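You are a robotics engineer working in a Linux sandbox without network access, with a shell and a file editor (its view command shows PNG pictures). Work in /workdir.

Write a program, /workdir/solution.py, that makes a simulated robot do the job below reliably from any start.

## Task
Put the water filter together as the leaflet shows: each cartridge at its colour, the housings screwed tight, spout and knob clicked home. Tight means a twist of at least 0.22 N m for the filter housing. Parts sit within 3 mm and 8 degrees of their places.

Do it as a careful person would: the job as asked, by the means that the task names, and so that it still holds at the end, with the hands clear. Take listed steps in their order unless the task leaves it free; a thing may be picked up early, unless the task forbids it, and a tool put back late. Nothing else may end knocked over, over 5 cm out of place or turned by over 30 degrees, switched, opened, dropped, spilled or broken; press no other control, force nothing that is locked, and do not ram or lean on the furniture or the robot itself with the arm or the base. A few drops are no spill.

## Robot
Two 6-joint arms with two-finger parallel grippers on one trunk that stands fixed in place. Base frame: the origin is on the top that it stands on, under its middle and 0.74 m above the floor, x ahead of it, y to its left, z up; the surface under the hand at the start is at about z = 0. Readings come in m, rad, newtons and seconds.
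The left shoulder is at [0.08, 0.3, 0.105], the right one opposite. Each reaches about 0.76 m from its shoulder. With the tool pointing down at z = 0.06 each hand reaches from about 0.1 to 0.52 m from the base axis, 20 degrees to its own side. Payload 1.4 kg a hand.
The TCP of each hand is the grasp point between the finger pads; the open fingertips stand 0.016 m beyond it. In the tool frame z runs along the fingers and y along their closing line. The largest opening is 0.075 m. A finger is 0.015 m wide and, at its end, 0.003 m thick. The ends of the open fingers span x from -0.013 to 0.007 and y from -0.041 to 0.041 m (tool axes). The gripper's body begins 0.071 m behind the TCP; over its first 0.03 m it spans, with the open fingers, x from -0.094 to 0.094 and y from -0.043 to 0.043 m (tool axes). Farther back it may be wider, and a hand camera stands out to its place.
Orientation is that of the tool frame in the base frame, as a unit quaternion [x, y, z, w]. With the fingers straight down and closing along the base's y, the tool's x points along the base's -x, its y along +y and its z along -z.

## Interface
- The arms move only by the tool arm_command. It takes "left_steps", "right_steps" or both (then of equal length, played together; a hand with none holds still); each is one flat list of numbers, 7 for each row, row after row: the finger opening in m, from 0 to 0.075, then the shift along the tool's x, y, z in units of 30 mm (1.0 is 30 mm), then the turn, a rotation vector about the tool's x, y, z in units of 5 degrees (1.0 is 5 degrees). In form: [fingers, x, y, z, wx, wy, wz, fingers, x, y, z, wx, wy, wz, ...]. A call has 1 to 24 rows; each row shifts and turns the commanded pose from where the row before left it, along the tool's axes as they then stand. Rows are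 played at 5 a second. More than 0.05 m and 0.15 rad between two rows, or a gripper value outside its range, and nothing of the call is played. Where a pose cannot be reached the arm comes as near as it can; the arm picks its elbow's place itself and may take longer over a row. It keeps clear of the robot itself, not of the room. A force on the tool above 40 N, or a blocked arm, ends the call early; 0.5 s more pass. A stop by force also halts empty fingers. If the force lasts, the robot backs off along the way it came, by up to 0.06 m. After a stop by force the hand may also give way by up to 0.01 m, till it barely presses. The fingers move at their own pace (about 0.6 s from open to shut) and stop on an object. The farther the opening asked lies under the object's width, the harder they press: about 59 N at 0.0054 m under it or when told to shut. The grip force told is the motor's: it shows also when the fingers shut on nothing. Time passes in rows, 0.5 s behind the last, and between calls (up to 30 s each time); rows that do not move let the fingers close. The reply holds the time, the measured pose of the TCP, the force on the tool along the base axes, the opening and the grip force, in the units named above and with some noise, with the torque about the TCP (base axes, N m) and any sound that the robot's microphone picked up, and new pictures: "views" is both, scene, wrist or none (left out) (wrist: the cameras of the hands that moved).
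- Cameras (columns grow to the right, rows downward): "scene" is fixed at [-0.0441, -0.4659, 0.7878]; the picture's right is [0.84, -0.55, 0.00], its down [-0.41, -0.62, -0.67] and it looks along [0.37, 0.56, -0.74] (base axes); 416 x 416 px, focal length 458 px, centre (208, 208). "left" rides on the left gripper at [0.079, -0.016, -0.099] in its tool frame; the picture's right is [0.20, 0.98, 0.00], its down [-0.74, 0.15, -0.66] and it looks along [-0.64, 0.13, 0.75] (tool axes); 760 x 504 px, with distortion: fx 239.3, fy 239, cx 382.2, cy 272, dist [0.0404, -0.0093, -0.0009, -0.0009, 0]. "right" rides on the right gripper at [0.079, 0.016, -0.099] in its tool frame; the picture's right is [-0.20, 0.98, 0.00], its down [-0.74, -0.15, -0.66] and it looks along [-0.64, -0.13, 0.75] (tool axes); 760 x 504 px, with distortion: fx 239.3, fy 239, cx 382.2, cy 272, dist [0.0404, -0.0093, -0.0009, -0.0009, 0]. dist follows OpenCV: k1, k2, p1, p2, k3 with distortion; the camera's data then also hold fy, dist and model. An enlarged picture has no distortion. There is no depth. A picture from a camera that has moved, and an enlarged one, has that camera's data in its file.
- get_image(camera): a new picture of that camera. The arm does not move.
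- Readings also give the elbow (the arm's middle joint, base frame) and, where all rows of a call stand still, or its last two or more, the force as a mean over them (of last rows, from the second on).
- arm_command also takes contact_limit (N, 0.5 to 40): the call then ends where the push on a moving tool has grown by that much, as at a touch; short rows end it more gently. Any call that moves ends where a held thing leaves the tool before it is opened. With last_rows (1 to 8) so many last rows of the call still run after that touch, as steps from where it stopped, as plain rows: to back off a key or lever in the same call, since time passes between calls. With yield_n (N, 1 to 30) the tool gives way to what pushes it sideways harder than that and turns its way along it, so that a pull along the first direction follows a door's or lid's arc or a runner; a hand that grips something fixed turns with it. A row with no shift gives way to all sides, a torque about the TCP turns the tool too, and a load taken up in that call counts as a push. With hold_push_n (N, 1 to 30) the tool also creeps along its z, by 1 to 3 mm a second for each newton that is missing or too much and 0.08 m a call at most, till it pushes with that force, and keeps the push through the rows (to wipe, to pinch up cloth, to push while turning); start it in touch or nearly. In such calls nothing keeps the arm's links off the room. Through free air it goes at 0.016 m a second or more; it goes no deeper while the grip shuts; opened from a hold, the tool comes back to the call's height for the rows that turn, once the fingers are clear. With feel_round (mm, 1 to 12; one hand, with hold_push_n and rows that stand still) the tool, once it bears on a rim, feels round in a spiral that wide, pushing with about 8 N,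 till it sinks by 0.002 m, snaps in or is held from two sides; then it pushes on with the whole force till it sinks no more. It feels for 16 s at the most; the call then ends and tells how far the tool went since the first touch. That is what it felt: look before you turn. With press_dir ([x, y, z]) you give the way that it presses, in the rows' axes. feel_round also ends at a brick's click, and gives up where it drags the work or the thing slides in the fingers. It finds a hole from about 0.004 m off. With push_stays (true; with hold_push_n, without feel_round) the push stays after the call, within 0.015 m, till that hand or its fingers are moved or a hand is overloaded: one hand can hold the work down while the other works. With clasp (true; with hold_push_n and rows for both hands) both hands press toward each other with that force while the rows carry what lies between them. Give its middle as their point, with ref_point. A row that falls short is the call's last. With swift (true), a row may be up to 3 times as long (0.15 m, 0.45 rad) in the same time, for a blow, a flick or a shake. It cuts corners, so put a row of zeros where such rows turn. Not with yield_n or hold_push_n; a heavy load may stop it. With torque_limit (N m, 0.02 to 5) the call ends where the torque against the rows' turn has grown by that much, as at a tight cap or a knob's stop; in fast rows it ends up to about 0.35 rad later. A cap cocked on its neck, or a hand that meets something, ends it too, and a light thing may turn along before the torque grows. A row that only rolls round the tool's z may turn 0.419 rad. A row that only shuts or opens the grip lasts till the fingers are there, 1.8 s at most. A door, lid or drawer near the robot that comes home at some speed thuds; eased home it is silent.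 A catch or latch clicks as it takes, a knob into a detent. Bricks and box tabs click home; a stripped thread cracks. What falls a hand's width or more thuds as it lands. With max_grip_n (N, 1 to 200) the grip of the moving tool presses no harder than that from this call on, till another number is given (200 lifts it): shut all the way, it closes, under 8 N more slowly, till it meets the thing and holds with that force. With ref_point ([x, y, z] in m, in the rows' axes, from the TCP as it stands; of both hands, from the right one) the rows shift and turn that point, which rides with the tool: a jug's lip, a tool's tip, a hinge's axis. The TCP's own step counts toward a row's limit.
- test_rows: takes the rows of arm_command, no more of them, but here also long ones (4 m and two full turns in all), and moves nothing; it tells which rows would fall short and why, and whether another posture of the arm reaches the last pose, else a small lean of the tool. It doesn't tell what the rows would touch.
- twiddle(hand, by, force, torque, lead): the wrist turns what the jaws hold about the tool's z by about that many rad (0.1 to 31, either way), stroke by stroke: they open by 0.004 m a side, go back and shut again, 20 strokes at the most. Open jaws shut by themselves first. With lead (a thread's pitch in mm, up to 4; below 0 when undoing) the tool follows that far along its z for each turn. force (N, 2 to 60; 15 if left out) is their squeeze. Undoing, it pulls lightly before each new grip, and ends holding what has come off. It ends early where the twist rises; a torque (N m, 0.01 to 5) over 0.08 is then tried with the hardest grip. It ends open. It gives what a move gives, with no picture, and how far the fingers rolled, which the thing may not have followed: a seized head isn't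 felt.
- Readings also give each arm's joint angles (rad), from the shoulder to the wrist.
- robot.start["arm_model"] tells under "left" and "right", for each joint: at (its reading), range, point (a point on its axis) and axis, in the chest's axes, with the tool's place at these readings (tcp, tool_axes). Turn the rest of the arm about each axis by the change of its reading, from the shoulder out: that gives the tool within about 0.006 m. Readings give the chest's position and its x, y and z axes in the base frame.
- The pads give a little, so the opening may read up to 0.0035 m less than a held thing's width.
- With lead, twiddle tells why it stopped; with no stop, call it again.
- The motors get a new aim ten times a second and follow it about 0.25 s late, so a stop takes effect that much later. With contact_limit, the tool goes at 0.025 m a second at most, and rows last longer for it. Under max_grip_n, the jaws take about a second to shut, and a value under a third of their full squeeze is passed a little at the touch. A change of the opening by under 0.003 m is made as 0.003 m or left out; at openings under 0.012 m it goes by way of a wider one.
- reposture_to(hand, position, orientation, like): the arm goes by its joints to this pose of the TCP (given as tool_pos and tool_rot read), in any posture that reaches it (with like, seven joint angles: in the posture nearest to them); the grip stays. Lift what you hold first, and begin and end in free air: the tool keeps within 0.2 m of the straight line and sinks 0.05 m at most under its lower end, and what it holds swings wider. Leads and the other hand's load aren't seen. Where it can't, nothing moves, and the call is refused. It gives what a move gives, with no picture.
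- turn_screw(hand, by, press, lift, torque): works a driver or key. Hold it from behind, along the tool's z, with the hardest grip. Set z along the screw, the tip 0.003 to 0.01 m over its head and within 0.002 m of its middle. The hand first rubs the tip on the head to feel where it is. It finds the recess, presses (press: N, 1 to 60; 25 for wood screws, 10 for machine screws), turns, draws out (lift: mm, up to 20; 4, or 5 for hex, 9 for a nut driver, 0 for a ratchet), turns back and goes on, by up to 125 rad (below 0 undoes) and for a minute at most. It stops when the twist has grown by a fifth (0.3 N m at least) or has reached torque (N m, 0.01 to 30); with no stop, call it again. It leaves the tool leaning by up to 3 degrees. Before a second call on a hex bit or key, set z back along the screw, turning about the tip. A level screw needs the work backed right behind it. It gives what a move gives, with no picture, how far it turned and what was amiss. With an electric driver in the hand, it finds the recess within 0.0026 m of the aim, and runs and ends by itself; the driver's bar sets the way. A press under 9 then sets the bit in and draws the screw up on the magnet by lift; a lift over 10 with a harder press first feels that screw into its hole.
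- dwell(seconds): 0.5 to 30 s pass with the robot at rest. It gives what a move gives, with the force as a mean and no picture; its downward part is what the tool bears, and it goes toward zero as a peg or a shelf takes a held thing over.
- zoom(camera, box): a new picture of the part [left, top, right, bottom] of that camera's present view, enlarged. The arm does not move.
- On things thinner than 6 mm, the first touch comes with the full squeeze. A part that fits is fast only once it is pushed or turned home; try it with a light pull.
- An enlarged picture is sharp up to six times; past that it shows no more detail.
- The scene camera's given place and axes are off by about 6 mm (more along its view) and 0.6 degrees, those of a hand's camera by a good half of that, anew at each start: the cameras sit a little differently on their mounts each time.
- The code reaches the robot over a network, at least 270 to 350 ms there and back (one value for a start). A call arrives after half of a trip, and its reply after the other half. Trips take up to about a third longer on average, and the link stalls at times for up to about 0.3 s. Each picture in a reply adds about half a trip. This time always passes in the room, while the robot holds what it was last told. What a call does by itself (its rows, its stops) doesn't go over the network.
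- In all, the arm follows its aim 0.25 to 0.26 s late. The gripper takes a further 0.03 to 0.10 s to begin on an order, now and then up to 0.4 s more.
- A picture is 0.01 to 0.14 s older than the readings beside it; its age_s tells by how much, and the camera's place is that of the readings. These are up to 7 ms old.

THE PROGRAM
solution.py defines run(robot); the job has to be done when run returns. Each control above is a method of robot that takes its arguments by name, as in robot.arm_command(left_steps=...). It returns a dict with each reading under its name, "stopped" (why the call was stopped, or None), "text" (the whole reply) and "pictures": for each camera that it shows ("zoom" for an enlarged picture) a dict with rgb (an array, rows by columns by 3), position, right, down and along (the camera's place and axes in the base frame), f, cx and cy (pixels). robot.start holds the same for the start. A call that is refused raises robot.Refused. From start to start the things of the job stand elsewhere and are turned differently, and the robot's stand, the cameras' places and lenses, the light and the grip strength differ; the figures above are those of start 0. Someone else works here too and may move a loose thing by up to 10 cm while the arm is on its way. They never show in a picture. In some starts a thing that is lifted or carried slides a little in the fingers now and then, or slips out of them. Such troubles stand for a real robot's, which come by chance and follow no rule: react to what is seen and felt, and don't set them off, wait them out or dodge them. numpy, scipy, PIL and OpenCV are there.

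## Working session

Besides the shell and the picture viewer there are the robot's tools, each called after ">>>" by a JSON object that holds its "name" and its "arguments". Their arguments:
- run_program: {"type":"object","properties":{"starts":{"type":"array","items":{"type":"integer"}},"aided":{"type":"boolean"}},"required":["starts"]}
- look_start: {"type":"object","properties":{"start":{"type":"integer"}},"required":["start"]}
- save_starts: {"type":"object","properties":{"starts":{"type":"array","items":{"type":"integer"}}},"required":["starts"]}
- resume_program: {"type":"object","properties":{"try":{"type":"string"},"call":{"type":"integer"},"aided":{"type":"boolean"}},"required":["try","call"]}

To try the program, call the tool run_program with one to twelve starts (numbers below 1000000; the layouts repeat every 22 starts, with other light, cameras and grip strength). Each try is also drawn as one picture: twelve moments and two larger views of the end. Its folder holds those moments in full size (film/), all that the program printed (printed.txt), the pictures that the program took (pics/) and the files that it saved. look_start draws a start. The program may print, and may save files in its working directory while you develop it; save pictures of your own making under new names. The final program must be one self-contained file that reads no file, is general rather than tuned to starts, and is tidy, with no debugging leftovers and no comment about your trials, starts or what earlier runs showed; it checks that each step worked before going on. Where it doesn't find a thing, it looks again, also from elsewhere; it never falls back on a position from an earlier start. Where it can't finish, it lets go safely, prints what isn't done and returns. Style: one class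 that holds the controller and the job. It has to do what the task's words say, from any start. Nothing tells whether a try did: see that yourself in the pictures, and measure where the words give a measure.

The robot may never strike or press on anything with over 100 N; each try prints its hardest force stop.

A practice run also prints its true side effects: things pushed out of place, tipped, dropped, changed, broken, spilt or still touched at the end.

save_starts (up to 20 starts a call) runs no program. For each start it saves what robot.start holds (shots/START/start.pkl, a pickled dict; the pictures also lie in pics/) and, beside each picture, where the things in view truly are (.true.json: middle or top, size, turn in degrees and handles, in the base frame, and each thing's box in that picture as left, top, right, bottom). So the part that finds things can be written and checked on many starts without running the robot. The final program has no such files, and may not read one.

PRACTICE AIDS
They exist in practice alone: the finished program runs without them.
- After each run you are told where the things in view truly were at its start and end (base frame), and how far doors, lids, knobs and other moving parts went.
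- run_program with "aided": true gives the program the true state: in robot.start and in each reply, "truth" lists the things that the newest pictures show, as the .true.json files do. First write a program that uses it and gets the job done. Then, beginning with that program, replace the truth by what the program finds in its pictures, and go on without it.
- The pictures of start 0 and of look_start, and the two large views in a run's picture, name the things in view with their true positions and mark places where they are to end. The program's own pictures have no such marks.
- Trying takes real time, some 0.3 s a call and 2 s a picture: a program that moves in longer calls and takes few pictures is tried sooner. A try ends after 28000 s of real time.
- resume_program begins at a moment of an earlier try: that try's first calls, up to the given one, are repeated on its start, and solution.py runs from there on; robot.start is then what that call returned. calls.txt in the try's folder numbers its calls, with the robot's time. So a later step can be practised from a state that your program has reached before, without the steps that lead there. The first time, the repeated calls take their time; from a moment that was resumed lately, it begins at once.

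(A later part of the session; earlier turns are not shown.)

```bash
cd /workdir/dev; cat src/60_motion.py src/70_looking.py
```

```text
# ---------------------------------------------------------------- the job

def tool_steps(q):
    """The tool's shift and turn from each of these joint angles to the next, in its own axes."""
    tools = links(q)[:, 6]
    steps = inverse(tools[:-1]) @ tools[1:]
    return np.c_[steps[:, :3, 3], Rotation.from_matrix(steps[:, :3, :3]).as_rotvec()]


def between(a, b, speed=1.0):
    """Readings for the rows of a joint move from a to b, eased at both ends."""
    steps = tool_steps(np.linspace(a, b, 9))
    count = int(8 * max(norm(steps[:, :3]).max() / 0.032, norm(steps[:, 3:]).max() / 0.09) / speed) + 1
    paces = np.r_[0.4, np.ones(count), 0.4] if count > 1 else np.ones(2)
    return a + np.cumsum(paces / paces.sum())[:, None] * (b - a)


def effort(a, b):
    return norm((a - b) * [1.2, 1.2, 1, 0.6, 0.5, 0.35])


class FilterAssembly:
    """Calibrates the arms on the filter base, finds the parts and fits them in the leaflet's order."""

    def __init__(self, robot):
        self.robot = robot
        self.random = np.random.default_rng(0)
        self.arms = [new_arm('left'), new_arm('right')]
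        self.steps = leaflet_steps(CARTRIDGE_COLOURS)
        self.parts = [Record(kind=step.kind, colour=step.colour, pose=None, last_place=None, vote=0, fast=False,
                             turned=None, attempts=0, awkward=False) for step in self.steps[::-1]]
        self.last_goal = None
        self.clicked = False
        self.station = np.eye(4)
        self.scene_pose = None
        self.reply = None
        self.note(robot.start)
        for arm in self.arms:
            self.forget_aim(arm)

    # ------------------------------------------------------------ moving

    def note(self, reply):
        self.reply = reply
        self.clicked |= 'snap' in str(reply.get('heard'))
        for arm in self.arms:
            told = frame(reply[f'{arm.name}_tool_pos'], Rotation.from_quat(reply[f'{arm.name}_tool_rot']).as_matrix())
            arm.q = joint_angles(inverse(arm.told_foot) @ told)[0]
            arm.width = reply[f'{arm.name}_opening']
            self.follow_hand(arm)

    @staticmethod
    def follow_hand(arm):
        if arm.held is not None:
            arm.held.pose = tool_pose(arm) @ arm.in_hand

    @staticmethod
    def forget_aim(arm):
        arm.aim, arm.slack = arm.q.copy(), np.array([-FRICTION, FRICTION])

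    def send(self, arm, aims, **options):
        """Takes the commanded pose through those of these joint angles. Tells whether all rows ran."""
        aims = np.vstack([arm.aim, aims])
        while len(long := np.flatnonzero(np.any(norm(tool_steps(aims).reshape(-1, 2, 3)) > (0.045, 0.14), 1))):
            aims = np.insert(aims, long + 1, (aims[long] + aims[long + 1]) / 2, 0)
        rows = np.insert(tool_steps(aims) / np.repeat((0.03, math.radians(5)), 3), 0, arm.opening, 1)
        for batch in np.array_split(rows, math.ceil(len(rows) / 24)):
            self.note(self.robot.arm_command(views='none', **{f'{arm.name}_steps': batch.ravel().tolist()}, **options))
            if self.reply['stopped'] or 'out of reach' in self.reply['text']:
                for halted in self.arms if self.reply['stopped'] else [arm]:
                    self.forget_aim(halted)
                self.note(self.robot.dwell(seconds=1))
                self.check_hold(arm)
                return False
        arm.aim = aims[-1]
        self.check_hold(arm)
        return True

    def check_hold(self, arm):
        part = arm.held
        if part is not None and arm.width < 0.7 * part.kind.width:
            arm.held = None
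            self.lose(part)
            raise RuntimeError(f'the {part.kind.name} slipped out of the fingers')

    def play(self, arm, path, touching=False):
        """Moves through these readings, aiming ahead of them by the friction of each joint.

        Moves that touch nothing also teach how large that friction is. If such a move ends far off,
        the commanded pose lay elsewhere than was reckoned: it is reckoned anew and the rest is made up.
        """
        lag, way, aims = np.clip(arm.aim - arm.q, *arm.slack), arm.way, [arm.aim]
        start = arm.q
        for step, q in zip(np.diff(np.vstack([start, path]), axis=0), path):
            lag, way = np.clip(lag + 10 * step, *arm.slack), np.clip(way + step / BACKLASH, -1, 1)
            aims.append(q + lag)
        ran = self.send(arm, np.array(aims[1:] + aims[-1:]))
        off = np.max(norm(tool_steps(np.array([arm.q, path[-1]])).reshape(2, 3)) / (0.01, 0.05)) if ran else math.inf
        arm.way = way if off < 2 and len(path) > 3 else np.clip(arm.way + (arm.q - start) / BACKLASH, -1, 1)
        if ran and not touching and off > 1 and norm(self.reply[f'{arm.name}_force']) < 9:
            self.forget_aim(arm)
            arm.aim += np.clip(lag, *arm.slack)
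            return self.play(arm, between(arm.q, path[-1], 0.3), touching=True)
        if not touching and off < 1:
            for side, sign in enumerate((-1, 1)):
                slid = (lag == arm.slack[side]) & (sign * (arm.q - start) > 0.0015)
                change = 0.3 * slid * (np.clip(arm.aim - arm.q, -4 * FRICTION, 4 * FRICTION) - lag)
                arm.slack[side] += change
                arm.slack[1 - side] += change / 2
            drift = 0.15 * arm.slack.mean(0) * (arm.held is None)
            arm.aim, arm.slack = arm.aim - drift, np.sort(arm.slack - drift, axis=0)
        return off < 2

    def straight(self, arm, goal, step=0.008, touching=False):
        """Moves the tool along a straight line."""
        start = tool_pose(arm)
        whole = step_between(start, goal)
        count = int(max(norm(whole[:3]) / step, norm(whole[3:]) / 0.06)) + 1
        tools = nudged(start, whole * np.linspace(0, 1, count + 1)[1:, None])
        path, room = readings_for(arm, tools)
        for _ in range(3):
            path, room = readings_for(arm, tools, np.clip(arm.way + (path - arm.q) / BACKLASH, -1, 1))
        if room.min() < -0.1:
            raise RuntimeError('out of reach')
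        return self.play(arm, np.clip(path, LOWEST + 0.015, HIGHEST - 0.015), touching)

    def settle(self, arm, goal, within=0.0009, point=ORIGIN):
        """Corrects the tool's pose till this point of the tool frame is where it belongs."""
        for _ in range(5):
            if norm(apply(tool_pose(arm), point[None]) - apply(goal, point[None]))[0] < within:
                break
            self.straight(arm, goal)

    def grip(self, arm, opening, force=200, rows=2):
        arm.opening = float(np.clip(opening, 0, WIDEST))
        self.send(arm, np.tile(arm.aim, (rows, 1)), max_grip_n=force)
        return arm.width

    # ------------------------------------------------------------ finding a way

    def robot_feet(self, grown=0.0):
        """The feet of the arms and of the camera stand. The arms refuse to come near them, hence the growth."""
        feet = [rod(a.foot[:3, 3], a.foot[:3, 3] + 0.16 * Z, 0.05 + grown) for a in self.arms]
        plates = [box(a.foot[:3, 3] - 0.01 * X, np.add((0.038, 0.105, 0.008), np.multiply(grown, (1, 1, 5))))
                  for a in self.arms]
        return feet + plates + placed(inverse(self.station), [rod(ORIGIN, 0.12 * Z, 0.055)])

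    def part_solids(self, apart=None):
        return [solid for part in self.parts if part.pose is not None and part is not apart
                for solid in placed(part.pose, part.kind.solids)]

    def obstacles(self, arm, apart, other_at):
        """All that the arm has to keep off, but for one part, with the other arm at these readings."""
        return [TABLE, BOARD, BASE] + SURROUNDINGS + FITTINGS + self.robot_feet(0.011) + self.part_solids(apart) \
            + arm_solids(self.other(arm), other_at)

    def in_the_way(self, arm):
        return self.obstacles(arm, arm.held, self.other(arm).q) \
            + [post(HOLDER - 0.02 * Y, 0.165, 0.05)] * any(part.kind is SPOUT for part in self.lost())

    def other(self, arm):
        return self.arms[arm is self.arms[0]]

    @staticmethod
    def clearance(arm, q, solids, balls):
        frames = true_links(arm, q)
        points = apply(frames[..., 6, :, :], balls[:, :3])
        hand = (distance(points, solids, 0.065) - balls[:, 3]).min(-1)
        in_upper_arm = apply(inverse(frames[..., 1, :, :]), points)
        own = (distance(in_upper_arm, [rod(ORIGIN, 0.28 * Z, 0.055)]) - balls[:, 3]).min(-1)
        return np.minimum.reduce([hand, own, distance(link_balls(frames), solids).min(-1) - 0.048])

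    @staticmethod
    def carried_balls(arm):
        balls = hand_balls(arm.side, max(arm.opening, arm.width))
        if arm.held is None:
            return balls
        skin = arm.held.kind.skin
        return np.vstack([balls, np.c_[apply(arm.in_hand, skin[:, :3]), skin[:, 3]]])

    def route(self, arm, goal, room, climb):
        """Readings to pass on the way to the goal, keeping this much room where its ends allow.

        Since things may have been moved, it also rises over all of them, at least as steeply as the climb.
        """
        balls, ends = self.carried_balls(arm), np.array([arm.q, goal])
        groups = [(solids, slope, self.clearance(arm, ends, solids, balls))
                  for solids, slope in ((self.in_the_way(arm), 0.1), ([CLUTTER], climb)) if slope]
        tips = tool_pose(arm, ends)[:, :3, 3]

        def advance(a, b):
            """The stretch from a toward b that is free, and whether it gets there."""
            q = np.linspace(a, b, 3 + int(effort(a, b) / 0.03))
            away = norm(tool_pose(arm, q)[:, None, :3, 3] - tips)
            free = np.all([self.clearance(arm, q, solids, balls) > np.minimum(room, (gaps - 0.002 + slope * away).min(1))
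                           for solids, slope, gaps in groups], 0)
            return (q, True) if free[1:].all() else (q[:max(np.argmin(free[1:]), 1)], False)

        def shortened(stops):
            for _ in range(40):
                way = np.vstack([np.linspace(a, b, 4, endpoint=False) for a, b in zip(stops, stops[1:])] + [goal])
                i, k = np.sort(self.random.choice(len(way), 2, replace=False))
                i, k = (i // 4 * 4, (k + 3) // 4 * 4) if self.random.random() < 0.7 else (i, k)
                shorter = stops[:(i + 3) // 4] + [way[i], way[k]] + stops[k // 4 + 1:]
                costs = [sum(effort(a, b) + 0.2 for a, b in zip(s, s[1:])) for s in (shorter, stops)]
                if costs[0] < costs[1] - 0.01 and advance(way[i], way[k])[1]:
                    stops = shorter
            return stops

        if advance(*ends)[1]:
            return [goal]
        trees = [[[end]] for end in ends]
        for attempt in range(250):
            spread = self.random.uniform(0.1, 0.7) * (self.random.normal(size=6) * 0.7 - [0, 0.5, 0.2, 0, 0, 0])
            target = np.clip(arm.q + self.random.uniform(-0.1, 1.1) * (goal - arm.q) + spread, LOWEST + 0.08, HIGHEST - 0.08)
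            if readings_for(arm, tool_pose(arm, target))[1] < 0.04:
                continue
            for tree in trees[::1 if attempt % 2 else -1]:
                branch = min(tree, key=lambda stops: effort(stops[-1], target))
                stretch, there = advance(branch[-1], target)
                target = stretch[-1]
                tree.append(branch + [target] * (len(stretch) > 1))
            if there:
                return shortened(trees[0][-1] + trees[1][-1][-2::-1])[1:]
        return None

    def travel(self, arm, goal):
        self.last_goal = arm, goal
        demands = [(0.02, 0.5), (0.02, 0.1), (0.01, 0.1)] + [(0.01, 0)] * (not self.lost())
        stops = next(filter(None, (self.route(arm, goal, *demand) for demand in demands)), None)
        if stops is None:
            raise RuntimeError('no free way')
        speed = 1.0 if arm.held is None else 0.7
        if not self.play(arm, np.vstack([between(a, b, speed) for a, b in zip([arm.q] + stops, stops)])):
            raise RuntimeError('stopped on the way')

    def rest(self, arm):
        """Readings with the hand raised and swung as far aside as there is room."""
        q = np.array([(swing * arm.side, -0.4, -0.3, 1.3, 0, 0) for swing in (0.7, 0.5, 0.3, 0.1, -0.1)])
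        room = self.clearance(arm, q, SURROUNDINGS, hand_balls(arm.side, WIDEST))
        return q[np.argmax(np.minimum(room, 0.03))]

    def park(self, arm):
        if effort(arm.q, self.rest(arm)) > 0.1:
            self.travel(arm, self.rest(arm))

    # ------------------------------------------------------------ looking

    def fit_camera(self, view, doubt, reaches):
        """Corrects the view's pose by the edges of the base and the board."""
        solids = self.part_solids()

        def evidence(pose, reach):
            view.pose = pose
            edges = station_edges(pose[:3, 3], reach > 7)
            on_base = edges[:, 2] > 0.0101
            seen = in_sight(view, edges[:, :3], solids) & (on_base | ~hidden(pose[:3, 3], edges[:, :3], [BASE]))
            return [(view, edges[seen])]

        prior = view.pose
        span = 3 * math.sqrt(np.diag(doubt)[3:].max()) + 3 * math.sqrt(np.diag(doubt)[:3].max())
        start = prior
        for width, step in ((3, 0.02), (1.5, 0.007)):
            if span > 4 * step:
                angles = np.arange(-min(span, 0.15), min(span, 0.15) + 1e-6, step)
                moves = start @ frame(ORIGIN, turn(grid(angles, angles, angles))) @ inverse(start)
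                edges = evidence(start, 8)[0][1][::2]
                start = inverse(best_move(view, edges, moves, width)) @ start if len(edges) else start
                span = 0.029
        fit = fit_pose(start, prior, doubt, evidence, reaches, -1)
        fit.sound = fit.good >= (40 if reaches[0] > 7 else 15) and fit.share > 0.5
        view.pose = fit.pose if fit.sound else prior
        return fit

    def hand_view(self, arm):
        view = new_view(self.robot.get_image(camera=arm.name)['pictures'][arm.name])
        view.q = joint_angles(inverse(arm.told_foot) @ view.pose @ inverse(arm.told_mount))[0]
        view.way, view.solids = arm.way, arm_solids(self.other(arm)) + arm_solids(arm)[:1] + self.robot_feet()
        view.pose = arm.mount
        mask_hand(view, arm.width)
        return view

    def look(self, arm):
        """A picture of the arm's camera. Where it shows the base, it improves the arm's calibration."""
        view = self.hand_view(arm)
        view.pose, by_error, by_joint = camera_model(arm, view.q, view.way)
        doubt = by_error @ arm.doubt @ by_error.T + 2 * model_scatter(by_joint)
        view.fit = self.fit_camera(view, doubt, (12, 12, 8, 5, 3, 2, 2) if len(arm.sightings) < 5 else (7, 5, 3, 2, 2))
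        if view.fit.sound:
            arm.sightings.append(Record(q=view.q, way=view.way, pose=view.pose, weight=view.fit.weight, pull=view.fit.pull))
            calibrate(arm)
        view.pose, view.tool = camera_model(arm, view.q, view.way, True)[0], true_links(arm, view.q, view.way)[6]
        view.colours = colour_map(view)
        self.follow_hand(arm)
        return view

    def look_scene(self):
        view = new_view(self.robot.get_image(camera='scene')['pictures']['scene'])
        view.pose = view.pose if self.scene_pose is None else self.scene_pose
        view.solids = arm_solids(self.arms[0]) + arm_solids(self.arms[1]) + self.robot_feet()
        view.colours = colour_map(view)
        return view

    def find_station(self):
        """Finds the filter base in the scene picture; from then on places count from it."""
        view = self.look_scene()
        told = view.pose
        edges = station_edges(told[:3, 3] - 0.3 * X)[::4]
        spots = grid(np.arange(0.12, 0.5, 0.006), np.arange(-0.3, 0.36, 0.006), [0], np.arange(-0.3, 0.31, 0.05))
        station = best_move(view, edges, frame(spots[:, :3], turn(Z, spots[:, 3])), 2.5)
        view.pose, view.solids = inverse(station) @ told, placed(inverse(station), view.solids)
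        doubt = np.diag([0.015] * 3 + [0.008, 0.008, 0.02]) ** 2
        view.pose = self.fit_camera(view, doubt, (8, 6, 4, 3)).pose
        slide = best_move(view, station_edges(view.pose[:3, 3]), frame(np.arange(-0.2, 0.2, 0.002)[:, None] * Y), 1.5)
        view.pose, view.solids = inverse(slide) @ view.pose, placed(inverse(slide), view.solids)
        fit = self.fit_camera(view, doubt / 4, (5, 4, 3, 2, 2))
        if not fit.sound:
            return False
        level = told @ inverse(view.pose)
        self.station = frame(level[:3, 3] * [1, 1, 0], turn(Z, math.atan2(level[1, 0], level[0, 0])))
        self.scene_pose = view.pose
        for arm in self.arms:
            arm.foot = inverse(self.station) @ arm.told_foot
        return True

    def vantages(self, arm, target, nearest, farthest):
        """Free readings from which the hand's camera sees the target at such a distance, and the camera's poses."""
        q = self.random.uniform((-1.45, -1.0, -1.1, -0.2, -0.9, -1.5), (1.45, 0.9, 0.9, 1.42, 0.9, 1.5), (30000, 6))
        cameras = true_foot(arm) @ links(q)[:, 6] @ arm.mount
        seen = apply(inverse(cameras), target[None])[:, 0]
        x, y = (seen[:, :2] / np.maximum(seen[:, 2:], 1e-6)).T
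        q = q[(abs(x) < 0.6) & (y > -0.8) & (y < -0.3) & (norm(seen) > nearest) & (norm(seen) < farthest)
              & (cameras[:, 2, 3] < 0.42)][:900]
        q = q[readings_for(arm, tool_pose(arm, q))[1] > 0.1]
        q = q[self.clearance(arm, q, self.in_the_way(arm) + [CLUTTER] * bool(self.lost()), self.carried_balls(arm)) > 0.025][:250]
        return q, tool_pose(arm, q) @ arm.mount

    def calibrate_arm(self, arm):
        """Looks at the base from postures that tell the most about the arm. Gives the views."""
        arm.sightings, arm.errors, arm.doubt = [], ERROR_MEAN, np.diag(ERROR_SPREAD ** 2)
        marks = grid((-0.05, 0.05), np.linspace(-0.165, 0.165, 5), [BASE_TOP])
        q, cameras = self.vantages(arm, BASE.pose[:3, 3] + 0.03 * arm.side * Y, 0.22, 0.48)
        local = apply(inverse(cameras), marks)
        x, y = (local[..., i] / np.maximum(local[..., 2], 1e-3) for i in (0, 1))
        worth = np.mean(((abs(x) < 1.3) & (y > -1.0) & (y < -0.2)) * np.minimum(1, 0.3 / norm(local)), 1)
        views, left = [], list(range(len(q)))
        while left and len(arm.sightings) < 7 and len(views) < 14:
            gains = []
            for i in left:
                by_error = camera_model(arm, q[i], np.sign(q[i] - arm.q))[1] / np.array([0.001] * 3 + [0.003] * 3)[:, None]
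                news = np.linalg.slogdet(np.eye(6) + by_error @ arm.doubt @ by_error.T)[1]
                gains.append((news if arm.sightings else 0) + 8 * worth[i] - 0.5 * effort(arm.q, q[i]))
            self.travel(arm, q[left.pop(int(np.argmax(gains)))])
            views.append(self.look(arm))
            if len(views) == 1:
                arm.mount = fit_mount(arm, views).pose
                calibrate(arm)
        mount = fit_mount(arm, views)
        if len(arm.sightings) < 5 or mount.share < 0.7:
            raise RuntimeError(f'the {arm.name} camera could not be calibrated')
        arm.mount = mount.pose
        calibrate(arm)
        views = [view for view in views if view.fit.sound]
        for view, seen in zip(views, arm.sightings):
            view.pose = seen.pose
        return views

    def open_up(self):
        """Finds the base and raises the arms. If they hid the base, it is sought again."""
        found = self.find_station()
        for arm in self.arms:
            self.play(arm, between(arm.q, arm.q + [0, -0.3, 0, -0.1, 0, 0], 0.7))
            self.play(arm, between(arm.q, self.rest(arm) * [found, 1, 1, 1, 1, 1]))
        if not (found or self.find_station()):
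            raise RuntimeError('the filter base is not in sight')

    def prepare(self):
        """Calibrates both arms, reads the labels and finds the parts."""
        views = []
        for arm in self.arms:
            self.park(self.other(arm))
            views += self.calibrate_arm(arm)
        self.park(self.arms[1])
        self.steps = leaflet_steps(read_labels(views))
        self.locate_lost(views + [self.look_scene()])
```

```bash
cd /workdir/dev; cat src/72_parts.py src/80_plan.py
```

```text
    # ------------------------------------------------------------ finding the parts

    def lost(self):
        return [part for part in self.parts if part.pose is None]

    def covered(self, part):
        return distance(middle_of(part.kind, part.pose), self.part_solids(part)) < -0.01

    def likes(self, part, views):
        explained = [solid for other in self.parts if other.colour == part.colour and other is not part
                     and other.pose is not None for solid in placed(other.pose, other.kind.solids)]
        return [likeness(view, part.colour, explained + RAILS * (part.colour == 'black')) for view in views]

    def hiding(self, part):
        """What may hide this part. A housing's clear wall and a seal's hole hide nothing worth the name."""
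        return [BASE] + FITTINGS[:6:2] * (part.kind is SEAL) \
            + [solid for other in self.parts if other.pose is not None and other is not part and other.kind is not SEAL
               and not (part.kind is HOUSING and norm(other.pose[:2, 3] - part.pose[:2, 3]) < 0.01)
               for solid in placed(other.pose, other.kind.solids)]

    def edges_seen(self, part, pose, views):
        """The part's edges in each view. From as near as a held part is seen, shading outweighs its colour."""
        solids, held = self.hiding(part), any(arm.held is part for arm in self.arms)
        edges = [moved(pose, part_edges(part, apply(inverse(pose), view.pose[None, :3, 3])[0])) for view in views]
        for rows in edges if held else ():
            rows[:, 9:] = ANY
        return [(view, rows[in_sight(view, rows[:, :3], solids)]) for view, rows in zip(views, edges)]

    def measure(self, part, views, pivot, spread, tries=0):
        """Fits the part to the views; its pose may be off by about the spread along and about the pivot's axes."""
        kind, axes, spread = part.kind, pivot[:3, :3], np.array(spread)
        root = np.block([[axes, np.cross(axes.T, part.pose[:3, 3] - pivot[:3, 3]).T], [0 * axes, axes]]) * spread
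        starts = [part.pose, *nudged(part.pose, self.random.normal(size=(tries, 6)) @ root.T)]
        if kind is not SPOUT:
            likes = self.likes(part, views)
            starts.append(best_near(kind, part.pose, pivot, spread, views, likes, self.random))
        fits = [fit_pose(start, part.pose, root @ root.T, lambda pose, _: self.edges_seen(part, pose, views),
                         (8, 5, 3, 2, 2)[tries == 0:]) for start in starts]
        fit = max(fits, key=lambda fit: fit.support)
        fit.score, fit.telling = len(views) * fit.share, len(views) * 0.6
        if kind is not SPOUT:
            fit.score, fit.telling = np.ravel(match(kind, fit.pose[None], views, likes, self.hiding(part)))
        fit.sound = fit.good >= 10 and fit.share > 0.35 and fit.score >= (1.25 - 2 * fit.share) * fit.telling
        return fit

    def guesses(self, part, views):
        """The most likely poses of a lost part: the best standing one, the best lying one and the best seat."""
        kind = part.kind
        if kind is SPOUT:
            poses = frame(HOLDER, turn(Z, WAYS) @ turn(Y, 0.07))
            part.pose = poses[0]
            traces = [[trace(view, edges, 2) for view, edges in self.edges_seen(part, pose, views) if len(edges)]
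                      for pose in poses]
            return [poses[np.argmax([sum(np.sum(found & (abs(off) < 1.5)) for off, _, found in t) for t in traces])]]
        likes = self.likes(part, views)
        poses = likely_poses(kind, views, likes)
        poses = poses[distance(middle_of(kind, poses), [BASE] + self.part_solids(part)) > 0.4 * min(kind.radius, kind.length)]
        seats = np.array([step.seat if kind is HOUSING else step.home for step in self.steps if step.kind is kind])
        groups = [group for group in (poses[poses[:, 2, 2] > 0.5], poses[poses[:, 2, 2] < 0.5], seats) if len(group)]
        return [group[np.argmax(match(kind, group, views, likes)[0])] for group in groups]

    def locate_lost(self, views):
        """Seeks the lost parts in these views."""
        for part in self.lost():
            kind, fits = part.kind, []
            spread = [min(kind.radius / 5, 0.003 + kind.length / 40)] * 3 + [0.12] * 3
            for part.pose in self.guesses(part, views):
                fit = self.measure(part, views, frame(middle_of(kind, part.pose)), spread)
                resting = at_rest(kind, fit.pose)
                fit.worth = fit.score * (0.5 + fit.share) * (1 if resting is None else 1.2)
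                fit.pose = fit.pose if resting is None else resting
                fits.append(fit)
            best = max(fits, key=lambda fit: fit.worth)
            part.pose = best.pose if best.sound and best.score > 1.1 else None
            part.vote = float(kind is KNOB and best.pose[2, 2] > 0.9)
            if part.pose is not None:
                self.tell_ends(part, views)

    def tell_ends(self, part, views):
        """Turns the part's frame so that its open end is the lower one, as far as the views tell."""
        if part.kind is HOUSING or part.kind is KNOB:
            part.vote += sum(end_vote(part, view, self.hiding(part)) for view in views)
            if part.vote < 0:
                part.pose, part.vote = flipped(part.kind, part.pose), -part.vote
        else:
            part.vote = math.inf

    def lose(self, part):
        part.last_place, part.pose = middle_of(part.kind, part.pose) * [1, 1, 0] + 0.03 * Z, None
        for step in self.steps:
            step.part = None if step.part is part else step.part

    def look_at(self, target, earlier, liking=lambda directions: 0):
        """A view of the target from the nearer arm, from another direction than the earlier views."""
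        for arm in sorted(self.arms, key=lambda a: (a.held is not None, norm(a.foot[:3, 3] - target))):
            q, cameras = self.vantages(arm, target, 0.18, 0.4)
            if len(q):
                self.park(self.other(arm))
                eyes = cameras[:, :3, 3]
                directions = unit(eyes - target)
                solids = [s for s in self.part_solids() + self.robot_feet() if distance(target, [s]) > 0.005]
                news = np.min([norm(directions - unit(view.pose[:3, 3] - target)) for view in earlier] + [0 * q[:, 0] + 0.7], 0)
                merit = news + liking(directions) + 0.5 * directions[:, 2] - hidden(target, eyes, solids) - 0.15 * effort(q, arm.q)
                self.travel(arm, q[np.argmax(merit)])
                return self.look(arm)
        return self.look_scene()

    def search(self, wanted):
        """Looks round for the lost parts: where they were last, then all over the table."""
        views = [self.look_scene()]
        self.check_places(views[0])
        targets = [part.last_place for part in self.lost() if part.last_place is not None for _ in range(3)]
        if any(part.kind is wanted for part in self.lost()):
            targets += [np.array((x, side * y, 0.03)) for side in (1, -1)
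                        for x, y in ((-0.12, 0.12), (-0.1, 0.33), (-0.12, 0.48), (0.12, 0.42), (0.13, 0.25), (0.12, 0.05))]
        for target in targets:
            if self.lost():
                views.append(self.look_at(target, views))
                self.locate_lost(views)
        for part in self.lost():
            part.last_place = None

    def make_sure_of_ends(self, part):
        views = []
        while part.vote < 0.9 and len(views) < 3:
            middle, axis = middle_of(part.kind, part.pose), part.pose[:3, 2]
            views.append(self.look_at(middle, views, lambda directions: -4 * abs(abs(directions @ axis) - 0.72)))
            self.confirm(part, views[-1])
            self.tell_ends(part, views[-1:])

    def check_places(self, view):
        """Counts as lost the tall parts that the view fails to show at their places. Tells whether all are there."""
        near = grid(*[(0, -0.007, 0.007)] * 3)
        missing = []
        for part in self.parts:
            if part.kind in (CARTRIDGE, HOUSING) and part.pose is not None and not part.fast and not self.covered(part):
                score, telling = match(part.kind, shifted(part.pose, near), [view], self.likes(part, [view]), self.hiding(part))
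                missing += [part] * bool(np.all((telling > 0.4) & (score < -0.4 * telling)))
        for part in missing:
            self.lose(part)
        return not missing

    def confirm(self, part, view):
        """Measures a resting part anew."""
        if not self.check_places(view):
            raise RuntimeError('something has been moved')
        if part.kind is SPOUT:
            fit = self.measure(part, [view], frame(part.pose[:3, 3]), [0.002, 0.002, 0.0015, 0.03, 0.03, 1.0], 24)
        else:
            turning = 0.1 if abs(part.pose[2, 2]) < 0.7 else 0.001
            fit = self.measure(part, [view], frame(middle_of(part.kind, part.pose)), [0.005, 0.005, 0.0025, 0.015, 0.015, turning])
        if not fit.sound:
            self.lose(part)
            raise RuntimeError(f'the {part.kind.name} is not where it was')
        part.pose = fit.pose

    # ------------------------------------------------------------ planning a carry

    def handling(self, arm, part, pose, grips):
        """How well the arm can take or leave the part at this pose with each grip: from 0 to 1."""
        kind, tools = part.kind, pose @ grips
        poses = np.stack([shifted(tools, share * lift_off(kind, pose) * Z) for share in (0, 0.35, 1)]
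                         + [backed(tools, by) for by in (0.018, BACK_OFF)], -3)
        return self.merit(arm, part, poses, kind.width + 0.016)

    def merit(self, arm, part, poses, opening):
        """How well the tool gets through each row of poses, by room to move, clearance and ease of the wrist.

        Postures like those in which the present step has had a setback count less.
        """
        needs_must = arm.held is part or part.awkward
        q, room = readings_for(arm, poses)
        room = np.minimum(room, 1.7 - abs(q[..., 0])).min(-1)
        merit, able = np.zeros(room.shape), room > (0.02 if needs_must else 0.05)
        if able.any():
            solids = self.obstacles(arm, part, self.rest(self.other(arm)))
            gap = self.clearance(arm, q[able], solids, hand_balls(arm.side, opening)).min(-1)
            gap += 0.0035 * (part.kind is SEAL)             # so thin that the fingertips may touch what it lies on
            strain = np.mean(q[able][..., 4] ** 2 + 0.3 * q[able][..., 5] ** 2, -1)
            fair = (0.4 + 0.6 * np.minimum(room[able] / 0.2, 1)) * (0.5 + 0.5 * np.minimum(gap / 0.01, 1))
            for failed in arm.failed_at:
                fair *= np.clip(effort(q[able], failed).min(-1) / 0.6, 0.15, 1)
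            makeshift = np.interp(gap, (-0.005, 0.0012), (0, 0.005)) * needs_must
            merit[able] = np.where(gap > 0.0012, 1, makeshift) * fair / (1 + 0.15 * strain)
        return merit

    def free_spots(self, kind, reach, count):
        """Level spots with this much room round them: some that both arms reach well, some for each arm."""
        spots = grid(np.arange(-0.24, 0.22, 0.012), np.arange(-0.45, 0.45, 0.012), [0])
        floors = floor_under(spots[:, None] + (reach + 0.006) * spokes(8))
        spots[:, 2] = floors[:, 0]
        room = distance(spots + 0.012 * Z, [BASE] + SURROUNDINGS + FITTINGS + self.robot_feet() + self.part_solids()) - reach
        usable = (np.ptp(floors, axis=1) == 0) & (room > 0.02)
        spots, room = spots[usable], np.minimum(room[usable], 0.06)
        awkward = [abs(norm(spots - arm.foot[:3, 3]) - 0.3) for arm in self.arms]
        chosen = []
        for cost in [np.max(awkward, 0)] * (2 * count) + awkward * count:
            crowded = sum(norm(spots - spot) < 0.05 for spot in chosen)
            chosen += [spots[np.argmin(crowded + 0.4 * cost - room + 0.03 * norm(spots))]] if len(spots) else []
        return chosen

    def places(self, part, seat, grips, thoroughness):
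        """Where the part can be left: its seat, then spots to stand it on, then to lay it on.

        Each has its merits for both arms and all grips, and the value of the best way on to the seat.
        """
        kind, poses = part.kind, [seat]
        if thoroughness > 0 and kind is SPOUT:
            poses += [frame(HOLDER, turn(Z, k * math.pi / 2)) for k in range(4)]
        elif thoroughness > 0:
            poses += [frame(spot) for spot in self.free_spots(kind, kind.radius, 2)]
        if thoroughness > 1 and kind is not SPOUT and kind is not SEAL:
            poses += [posed(kind, spot + kind.radius * Z, turn(Z, k * math.pi / 2) @ turn(Y, math.pi / 2))
                      for spot in self.free_spots(kind, kind.length / 2, 1) for k in range(4)]
        merits = np.array([[self.handling(arm, part, pose, grips).max(-1) for arm in self.arms] for pose in poses])
        merits[0] *= seating_quality(kind, grips[:, 0])
        carries = np.max(merits[:, None] * merits[None], (2, 3))
        values = np.r_[1.0, np.zeros(len(poses) - 1)]
        for _ in range(3):
            values[1:] = 0.7 * np.max(carries[1:] * values, 1)
        return [Record(pose=pose, final=pose is seat, merits=m, value=value) for pose, m, value in zip(poses, merits, values)]

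    def plan(self, part, seat):
        """The arm and the grip to take the part with, and the places to choose from then. None if there is no way."""
        kind, grips, resting = part.kind, grips_on(part), at_rest(part.kind, part.pose)
        part.pose = part.pose if resting is None else resting
        axis = part.pose[:3, 2]
        if kind is not SPOUT and abs(axis[2]) < 0.95:
            level = unit(np.cross(Z, axis))
            part.pose = frame(part.pose[:3, 3], np.c_[np.cross(level, axis), level, axis])
        ends = [part.pose] + [flipped(kind, part.pose)] * (kind is CARTRIDGE or kind is SEAL)
        takes = np.array([[self.handling(arm, part, pose, grips) for arm in self.arms] for pose in ends])
        lever = norm(np.cross(grips[:, 0, :3, 3] - kind.length / 2 * Z, part.pose[2, :3]))
        takes *= 1 - 3 * lever[:, None] * (kind is not SEAL)
        for thoroughness, enough in enumerate((0.3, 0.04, 0) if takes.any() else ()):
            places = self.places(part, seat, grips, thoroughness)
            values = takes * np.max([place.merits * place.value for place in places], 0)[..., None]
            if values.max() > enough:
                end, arm, grip, way = np.unravel_index(values.argmax(), values.shape)
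                part.pose = ends[end]
                return self.arms[arm], grips[grip, way], places
        return None

    def choose_place(self, arm, places):
        """The best of these places for the part as it is held now, turned as suits the arm; or None."""
        kind, best, most = arm.held.kind, None, 0
        turns = frame(ORIGIN, turn(Z, WAYS[:1] if kind is SPOUT else WAYS))
        for place in places:
            values = self.handling(arm, arm.held, place.pose, turns @ inverse(arm.in_hand)) * (place.value + 1e-6)
            values *= seating_quality(kind, inverse(arm.in_hand)) if place.final else 1
            if values.max() > most:
                best, most = Record(pose=place.pose @ turns[values.argmax()], final=place.final), values.max()
        return best
```

```bash
cd /workdir/dev; cat src/90_job.py
```

```text
    # ------------------------------------------------------------ handling

    def slip_round(self, arm, part, tool, back):
        """Advances the open fingers to this pose from so far behind it."""
        arm.way_out = backed(tool, back)
        self.settle(arm, arm.way_out, 0.004)
        self.straight(arm, backed(tool, 0.022))
        self.straight(arm, tool, 0.005, touching=True)
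        if norm(tool_pose(arm)[:3, 3] - tool[:3, 3]) > 0.005:
            raise RuntimeError(f'the fingers met something on their way to the {part.kind.name}')

    def take(self, arm, part, grip):
        """Grips and lifts the part, after a close look at it. Tells whether it still lay as planned."""
        kind, planned = part.kind, part.pose @ grip
        self.park(self.other(arm))
        arm.opening = kind.width + 0.016
        self.travel(arm, readings_for(arm, backed(planned))[0])
        self.confirm(part, self.look(arm))
        if norm(step_between(planned, part.pose @ grip) * ([1] * 3 + [0.06] * 3)) > 0.008:
            return False
        self.slip_round(arm, part, part.pose @ grip, BACK_OFF)
        self.settle(arm, part.pose @ grip)
        if abs(self.grip(arm, 0, kind.squeeze, 6) - kind.width) > 0.003:
            raise RuntimeError(f'the fingers missed the {kind.name}')
        tool = tool_pose(arm)
        arm.held, arm.in_hand = part, inverse(tool) @ part.pose
        arm.in_hand[1, 3] -= (arm.in_hand @ grip)[1, 3]
        arm.way_out = shifted(tool, lift_off(kind, part.pose) * Z)
        self.withdraw(arm)
        self.inspect(arm)
        return True

    def inspect(self, arm):
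        """Measures how the part sits between the fingers: as before, slid down, or slid and turned in any way."""
        view, part, fits = self.look(arm), arm.held, []
        across = view.tool[:3, 1]
        up = unit(Z - across * across[2])
        pivot = frame(view.tool[:3, 3], np.c_[np.cross(across, up), across, up])
        for aside, down, turned, tries, rarity in ((0.001, 0.001, 0.03, 0, 0), (0.001, 0.007, 0.04, 8, 8),
                                                   (0.006, 0.006, 0.18, 16, 14), (0.012, 0.012, 0.4, 60, 24)):
            if rarity < 20 or max(fit.share for fit in fits) < 0.6:
                aside, down = np.maximum((aside, down), 0.004 * (part.kind is KNOB))     # so small that it is hard to range
                spread = [aside, 0.0007, down, 0.02, turned, 0.02 + turned * (part.kind is SPOUT)]
                fits.append(self.measure(part, [view], pivot, spread, tries))
                fits[-1].support -= rarity
        arm.in_hand = inverse(view.tool) @ max(fits, key=lambda fit: fit.support).pose
        self.follow_hand(arm)

    def withdraw(self, arm):
        if arm.way_out is not None:
            self.straight(arm, arm.way_out, 0.006)
            arm.way_out = None

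    def let_go(self, arm):
        part, arm.held = arm.held, None
        self.grip(arm, arm.width + (0.009 if part.kind is SEAL else 0.016))
        arm.slack = np.array([-FRICTION, FRICTION])
        arm.way_out = backed(tool_pose(arm))
        self.withdraw(arm)

    def lower(self, arm, pose, height):
        """Brings the held part to this height over the pose."""
        goal = shifted(pose, height * Z) @ inverse(arm.in_hand)
        self.straight(arm, goal, 0.006, touching=True)
        if arm.held.pose[2, 3] > pose[2, 3] + height + 0.005:
            raise RuntimeError(f'the {arm.held.kind.name} met something on its way down')
        self.settle(arm, goal, point=arm.in_hand[:3, 3])

    def press(self, arm, pose, force):
        """Pushes the held part straight down onto the pose, by aiming each joint past it as its softness asks."""
        tool = shifted(pose, (arm.held.pose[2, 3] - pose[2, 3] - 0.001) * Z) @ inverse(arm.in_hand)
        frames = true_links(arm)[:6]
        axes = (frames[:, :3, :3] @ JOINT_AXES[:, :, None])[..., 0]
        wind = dot(np.cross(axes, middle_of(arm.held.kind, pose) - frames[:, :3, 3]), -force * Z) / STIFFNESS
        return self.aim_at(arm, readings_for(arm, tool)[0] + wind + FRICTION * np.tanh(wind / FRICTION))

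    def aim_at(self, arm, aim):
        rows = np.linspace(arm.aim, aim, int(effort(aim, arm.aim) / 0.025) + 2)
        return self.send(arm, np.vstack([rows[1:], aim]))

    def touch_down(self, arm, pose):
        """Lets the held part down till it bears lightly. Tells whether it has then come near the pose."""
        self.straight(arm, shifted(pose, 0.002 * Z) @ inverse(arm.in_hand), 0.004, touching=True)
        self.press(arm, pose, 2.5)
        return arm.held.pose[2, 3] < pose[2, 3] + 0.008

    def set_down(self, arm, pose):
        self.lower(arm, pose, 0.008)
        self.touch_down(arm, pose)
        self.aim_at(arm, arm.q)
        part = arm.held
        self.let_go(arm)
        part.pose = pose

    def find_seat(self, arm, seat):
        """Feels round for the seat till the held part sinks onto it."""
        kind = arm.held.kind
        for offset in np.vstack([ORIGIN, 0.0018 * spokes(5), -0.0032 * spokes(7)]):
            if offset.any():
                self.lower(arm, shifted(seat, offset), arm.held.pose[2, 3] - seat[2, 3] + 0.003)
            if self.touch_down(arm, shifted(seat, offset)):
                return
        raise RuntimeError(f'the {kind.name} does not go onto its seat')

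    def click_home(self, arm, seat):
        """Pushes ever harder till the held part clicks, and once more for good measure."""
        part = arm.held
        for force in (7, 12, 16, 19, 22, 25, 28, 31, 34):
            part.fast = self.clicked
            if not self.press(arm, seat, force) or part.fast or part.pose[2, 3] < seat[2, 3] - 0.012:
                break
        part.fast = self.clicked

    def insert(self, arm, seat):
        """Sets the held part on its seat; a seal is dropped over its neck."""
        part, kind = arm.held, arm.held.kind
        self.clicked = False
        for height in kind.stops:
            if height != kind.stops[0]:
                self.inspect(arm)
            self.lower(arm, seat, height)
        if kind is SEAL:
            self.let_go(arm)
            part.pose = frame((*seat[:2, 3], BASE_TOP + 0.008), seat[:3, :3])
            return
        self.find_seat(arm, seat)
        if kind is KNOB or kind is SPOUT:
            self.click_home(arm, seat)
        self.aim_at(arm, arm.q)
        self.let_go(arm)
        part.turned = 0
        self.check_seat(part, seat, self.look(arm))

    def deliver(self, arm, places):
        """Carries the held part to its seat or, failing that, to where it can be taken in a better grip."""
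        place = self.choose_place(arm, places)
        if place is None:
            raise RuntimeError(f'there is no place for the {arm.held.kind.name}')
        over = shifted(place.pose, lift_off(arm.held.kind, place.pose) * Z)
        self.travel(arm, readings_for(arm, over @ inverse(arm.in_hand))[0])
        self.inspect(arm)
        arm.way_out = over @ inverse(arm.in_hand)
        (self.insert if place.final else self.set_down)(arm, place.pose)

    def check_seat(self, part, expected, *views):
        """Measures how a part sits on the base. If that is not as expected, it looks again from elsewhere."""
        lean, views, found = 0.05 if part.kind is SEAL else 0.015, list(views), None
        for count in range(3):
            part.pose = expected
            if count == len(views):
                views.append(self.look_at(middle_of(part.kind, expected), views))
            fit = self.measure(part, views[-1:], expected, [0.0007, 0.0007, 0.004, lean, lean, 0.1], 4)
            found = fit.pose if fit.sound else found
            if fit.sound and miss(fit.pose, expected)[0] < 0.002:
                break
        if found is not None:
            part.pose = found
        elif not part.fast:
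            self.lose(part)

    def tamp(self, part, home):
        """Presses a seal down its neck with a fingertip on each side."""
        axes = turn(Z, WAYS) @ tool_axes(0, np.radians([0, 10, 20]))[:, None]
        tools = (home @ frame(0.002 * Z, axes) @ frame((-0.0015, 0, -0.016))).reshape(-1, 4, 4)
        poses = np.stack([shifted(tools, height * Z) for height in (0, 0.02, 0.05)], 1)
        merits = [self.merit(arm, part, poses, 0.048) / (3 + effort(readings_for(arm, tools)[0], arm.q)) for arm in self.arms]
        if not np.any(merits):
            raise RuntimeError('no room to press the seal down')
        side, best = np.unravel_index(np.argmax(merits * self.random.uniform(0.8, 1, len(tools))), np.shape(merits))
        arm, (low, near, high) = self.arms[side], poses[best]
        self.park(self.other(arm))
        arm.opening = 0.048
        self.travel(arm, readings_for(arm, high)[0])
        self.look(arm)
        arm.way_out = high
        self.straight(arm, near)
        self.settle(arm, near)
        self.straight(arm, low, 0.004, touching=True)
        self.withdraw(arm)
        self.check_seat(part, home, self.look(arm))
        part.fast = part.pose is not None and miss(part.pose, home)[0] < 0.002

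    # ------------------------------------------------------------ screwing

    def best_stroke(self, part, seat):
        """An arm and the tool's poses, in the seat's frame, along the longest good clockwise stroke."""
        axes = turn(Z, -WAYS) @ tool_axes(0, np.radians([12, 18, 25, 35, 45]))[:, None]
        grips = frame(0.099 * Z, axes) @ frame(0.004 * X)
        tools, best, most = seat @ grips, None, 0
        for arm in self.arms:
            merits = self.merit(arm, part, np.stack([tools, backed(tools, 0.012)], -3), 0.068)
            free = self.merit(arm, part, np.stack([backed(tools, 0.022), backed(tools, 0.035)], -3), 0.068) > 0
            for tilt, start, count in grid(range(len(grips)), range(24), range(3, 10)):
                ways = (start + np.arange(count)) % 24
                value = merits[tilt, ways].min() * (count - 1) / (1 + 0.15 * tilt) * free[tilt, ways].any()
                if value > most:
                    best, most = (arm, grips[tilt, ways], np.flatnonzero(free[tilt, ways])), value
        if best is None:
            raise RuntimeError('no room to turn the housing')
        return best

    def sweep(self, arm, tools, touching):
        """Swings the tool from the first of these poses through the others.

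        Gives the twist that it then meets, or that of a tight housing if it was stopped.
        """
        q = readings_for(arm, tools)[0]
        arrived = self.play(arm, readings_for(arm, tools[1:], np.sign(np.diff(q, axis=0)))[0], touching)
        return max(self.reply[f'{arm.name}_ft_torque'][2], -math.inf if arrived else 1.5 * TIGHT)

    def grip_housing(self, arm, tool, squeeze):
        self.settle(arm, tool, 0.001)
        if abs(self.grip(arm, 0, squeeze, 4) - HOUSING.width) > 0.003:
            raise RuntimeError('the fingers missed the housing')

    def stroke(self, arm, tools, squeeze, rise):
        """Grips the housing, turns it along these poses, lets go and comes back. Gives the twist that it took."""
        self.grip_housing(arm, tools[0], squeeze)
        twist = self.sweep(arm, subdivided(shifted(tools, np.linspace(ORIGIN, rise * Z, len(tools))), 2), True)
        self.grip(arm, 0.067)
        self.sweep(arm, subdivided(tools[::-1], 2), False)
        return twist

    def tighten(self, arm, tools, idle):
        """Turns the housing on bit by bit in a firm grip. Tells whether the twist rose well past that of a tight one."""
        self.grip_housing(arm, tools[0], 32)
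        tools, tight = subdivided(tools, 12), False
        for count in range(2, len(tools) + 1):
            if tight := self.sweep(arm, tools[count - 2:count], True) > idle + 2 * TIGHT:
                break
        self.aim_at(arm, arm.q)
        self.grip(arm, 0.067)
        self.sweep(arm, tools[count - 1::-1], False)
        return tight

    def screw_down(self, arm, part, tools):
        """Turns the housing till it is tight. The light grip is a clutch: it slips before the loose base can turn."""
        twists = []
        while part.turned < 4.6 and not part.fast:
            idle = min(np.median(twists or [0.08]), 0.2)
            twists.append(self.stroke(arm, tools, 11, -0.0015))
            part.turned += (len(tools) - 1) / len(WAYS)
            part.fast = twists[-1] > idle + 0.13 and self.tighten(arm, tools[:4], idle)

    def unscrew(self, arm, part, tools):
        self.sweep(arm, subdivided(tools, 2), False)
        for _ in range(math.ceil((min(part.turned, 3) + 0.5) * len(WAYS) / (len(tools) - 1))):
            self.stroke(arm, tools[::-1], 32 if part.fast else 15, 0.0015)
            part.fast = False
        part.turned = None
        self.sweep(arm, subdivided(tools[::-1], 2), False)

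    def turn_housing(self, part, step, work):
        """Brings an open hand round the housing's cap, does the work there and takes the hand out again."""
        arm, grips, entries = self.best_stroke(part, step.seat)
        tools, entry = step.seat @ grips, entries[0]
        self.park(self.other(arm))
        arm.opening = 0.068
        self.travel(arm, readings_for(arm, backed(tools[entry], 0.035))[0])
        self.look(arm)
        self.slip_round(arm, part, tools[entry], 0.035)
        if entry:
            self.sweep(arm, subdivided(tools[entry::-1], 2), False)
        arm.way_out = shifted(tools[0], 0.012 * Z)
        work(arm, part, tools)
        if entry:
            self.sweep(arm, subdivided(tools[:entry + 1], 2), False)
        arm.way_out = backed(tools[entry], 0.035)
        self.withdraw(arm)
        self.check_seat(part, step.home if part.fast else step.seat, self.look(arm))

    # ------------------------------------------------------------ the steps

    def advance(self, step):
        """Takes the next action toward this step."""
        if step.tries == 1:
            for arm in self.arms:
                arm.failed_at = []
        self.search(step.kind)
        if step is not self.next_step():
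            return
        loose = [part for part in self.parts if part.kind is step.kind and part.colour == step.colour
                 and part.pose is not None and not any(part is other.part for other in self.steps)]
        loose.sort(key=lambda part: norm(part.pose[:3, 3] - step.seat[:3, 3]))
        if loose and self.finish_step(step, loose[0]):
            return
        for part in sorted(loose, key=lambda part: part.attempts // 3):
            part.attempts += 1
            self.make_sure_of_ends(part)
            if plan := self.plan(part, step.seat):
                arm, grip, places = plan
                if self.take(arm, part, grip):
                    self.deliver(arm, places)
                return
        for part in loose:
            if part.awkward:
                self.lose(part)
            part.awkward = True
        raise RuntimeError(f'no {step.kind.name} can be ' + ('taken' if loose else 'found'))

    def finish_step(self, step, part):
        """Fastens a part that is on its seat, and counts the step as done once the part is home."""
        kind, (off, lean) = step.kind, miss(part.pose, step.home)
        home = off < 0.003 and lean < 0.12
        if part.fast and (home or kind is not HOUSING) or kind is CARTRIDGE and home:
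            step.part = part
        elif kind is SEAL and off < 0.016:
            self.tamp(part, step.home)
        elif kind is HOUSING and part.turned is not None and off < THREAD + 0.004 and lean < 0.1:
            self.turn_housing(part, step, self.unscrew if part.fast or part.turned > 4.5 else self.screw_down)
        else:
            return False
        return True

    def recover(self, step):
        """After a setback: backs the hands out, puts aside what they hold and sees to the bare cartridges."""
        for arm in self.arms:
            if arm.held is None and arm.opening == 0:
                self.grip(arm, arm.width + 0.016)
            self.withdraw(arm)
            if arm.held is not None:
                self.deliver(arm, self.places(arm.held, step.seat, grips_on(arm.held), 2)[1:])
        for done in self.steps:
            if done.kind is CARTRIDGE and done.part is not None and not self.covered(done.part):
                part, done.part = done.part, None
                self.check_seat(part, done.home)

    def next_step(self):
        return next((step for step in self.steps if step.part is None), None)

    def attempt(self, action, *arguments):
        try:
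            action(*arguments)
            return True
        except (RuntimeError, self.robot.Refused) as setback:
            print(f'Setback: {setback}.')
            if self.last_goal is not None:
                arm, q = self.last_goal
                arm.failed_at.append(q)
            self.last_goal = None
            return False

    def leave(self, arm):
        """Lowers whatever the hand still holds till it bears, lets it go and takes the hand away."""
        while arm.held is not None:
            tool = tool_pose(arm)
            self.attempt(self.straight, arm, shifted(tool, -0.015 * Z), 0.004, True)
            if arm.held is not None and tool_pose(arm)[2, 3] > tool[2, 3] - 0.008:
                self.let_go(arm)
        self.park(arm)

    def run(self):
        if self.attempt(self.open_up) and any(self.attempt(self.prepare) for _ in range(3)):
            well = True
            while (step := self.next_step()) and step.tries < 24:
                step.tries += 1
                well = self.attempt(self.advance if well else self.recover, step)
            if step is not None:
                self.attempt(self.recover, step)
        for arm in self.arms:
            self.attempt(self.leave, arm)
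        undone = [f'{step.colour} {step.kind.name}' for step in self.steps if step.part is None]
        print('Not fitted: ' + ', '.join(undone) + '.' if undone else 'The filter is put together.')


def run(robot):
    FilterAssembly(robot).run()
```

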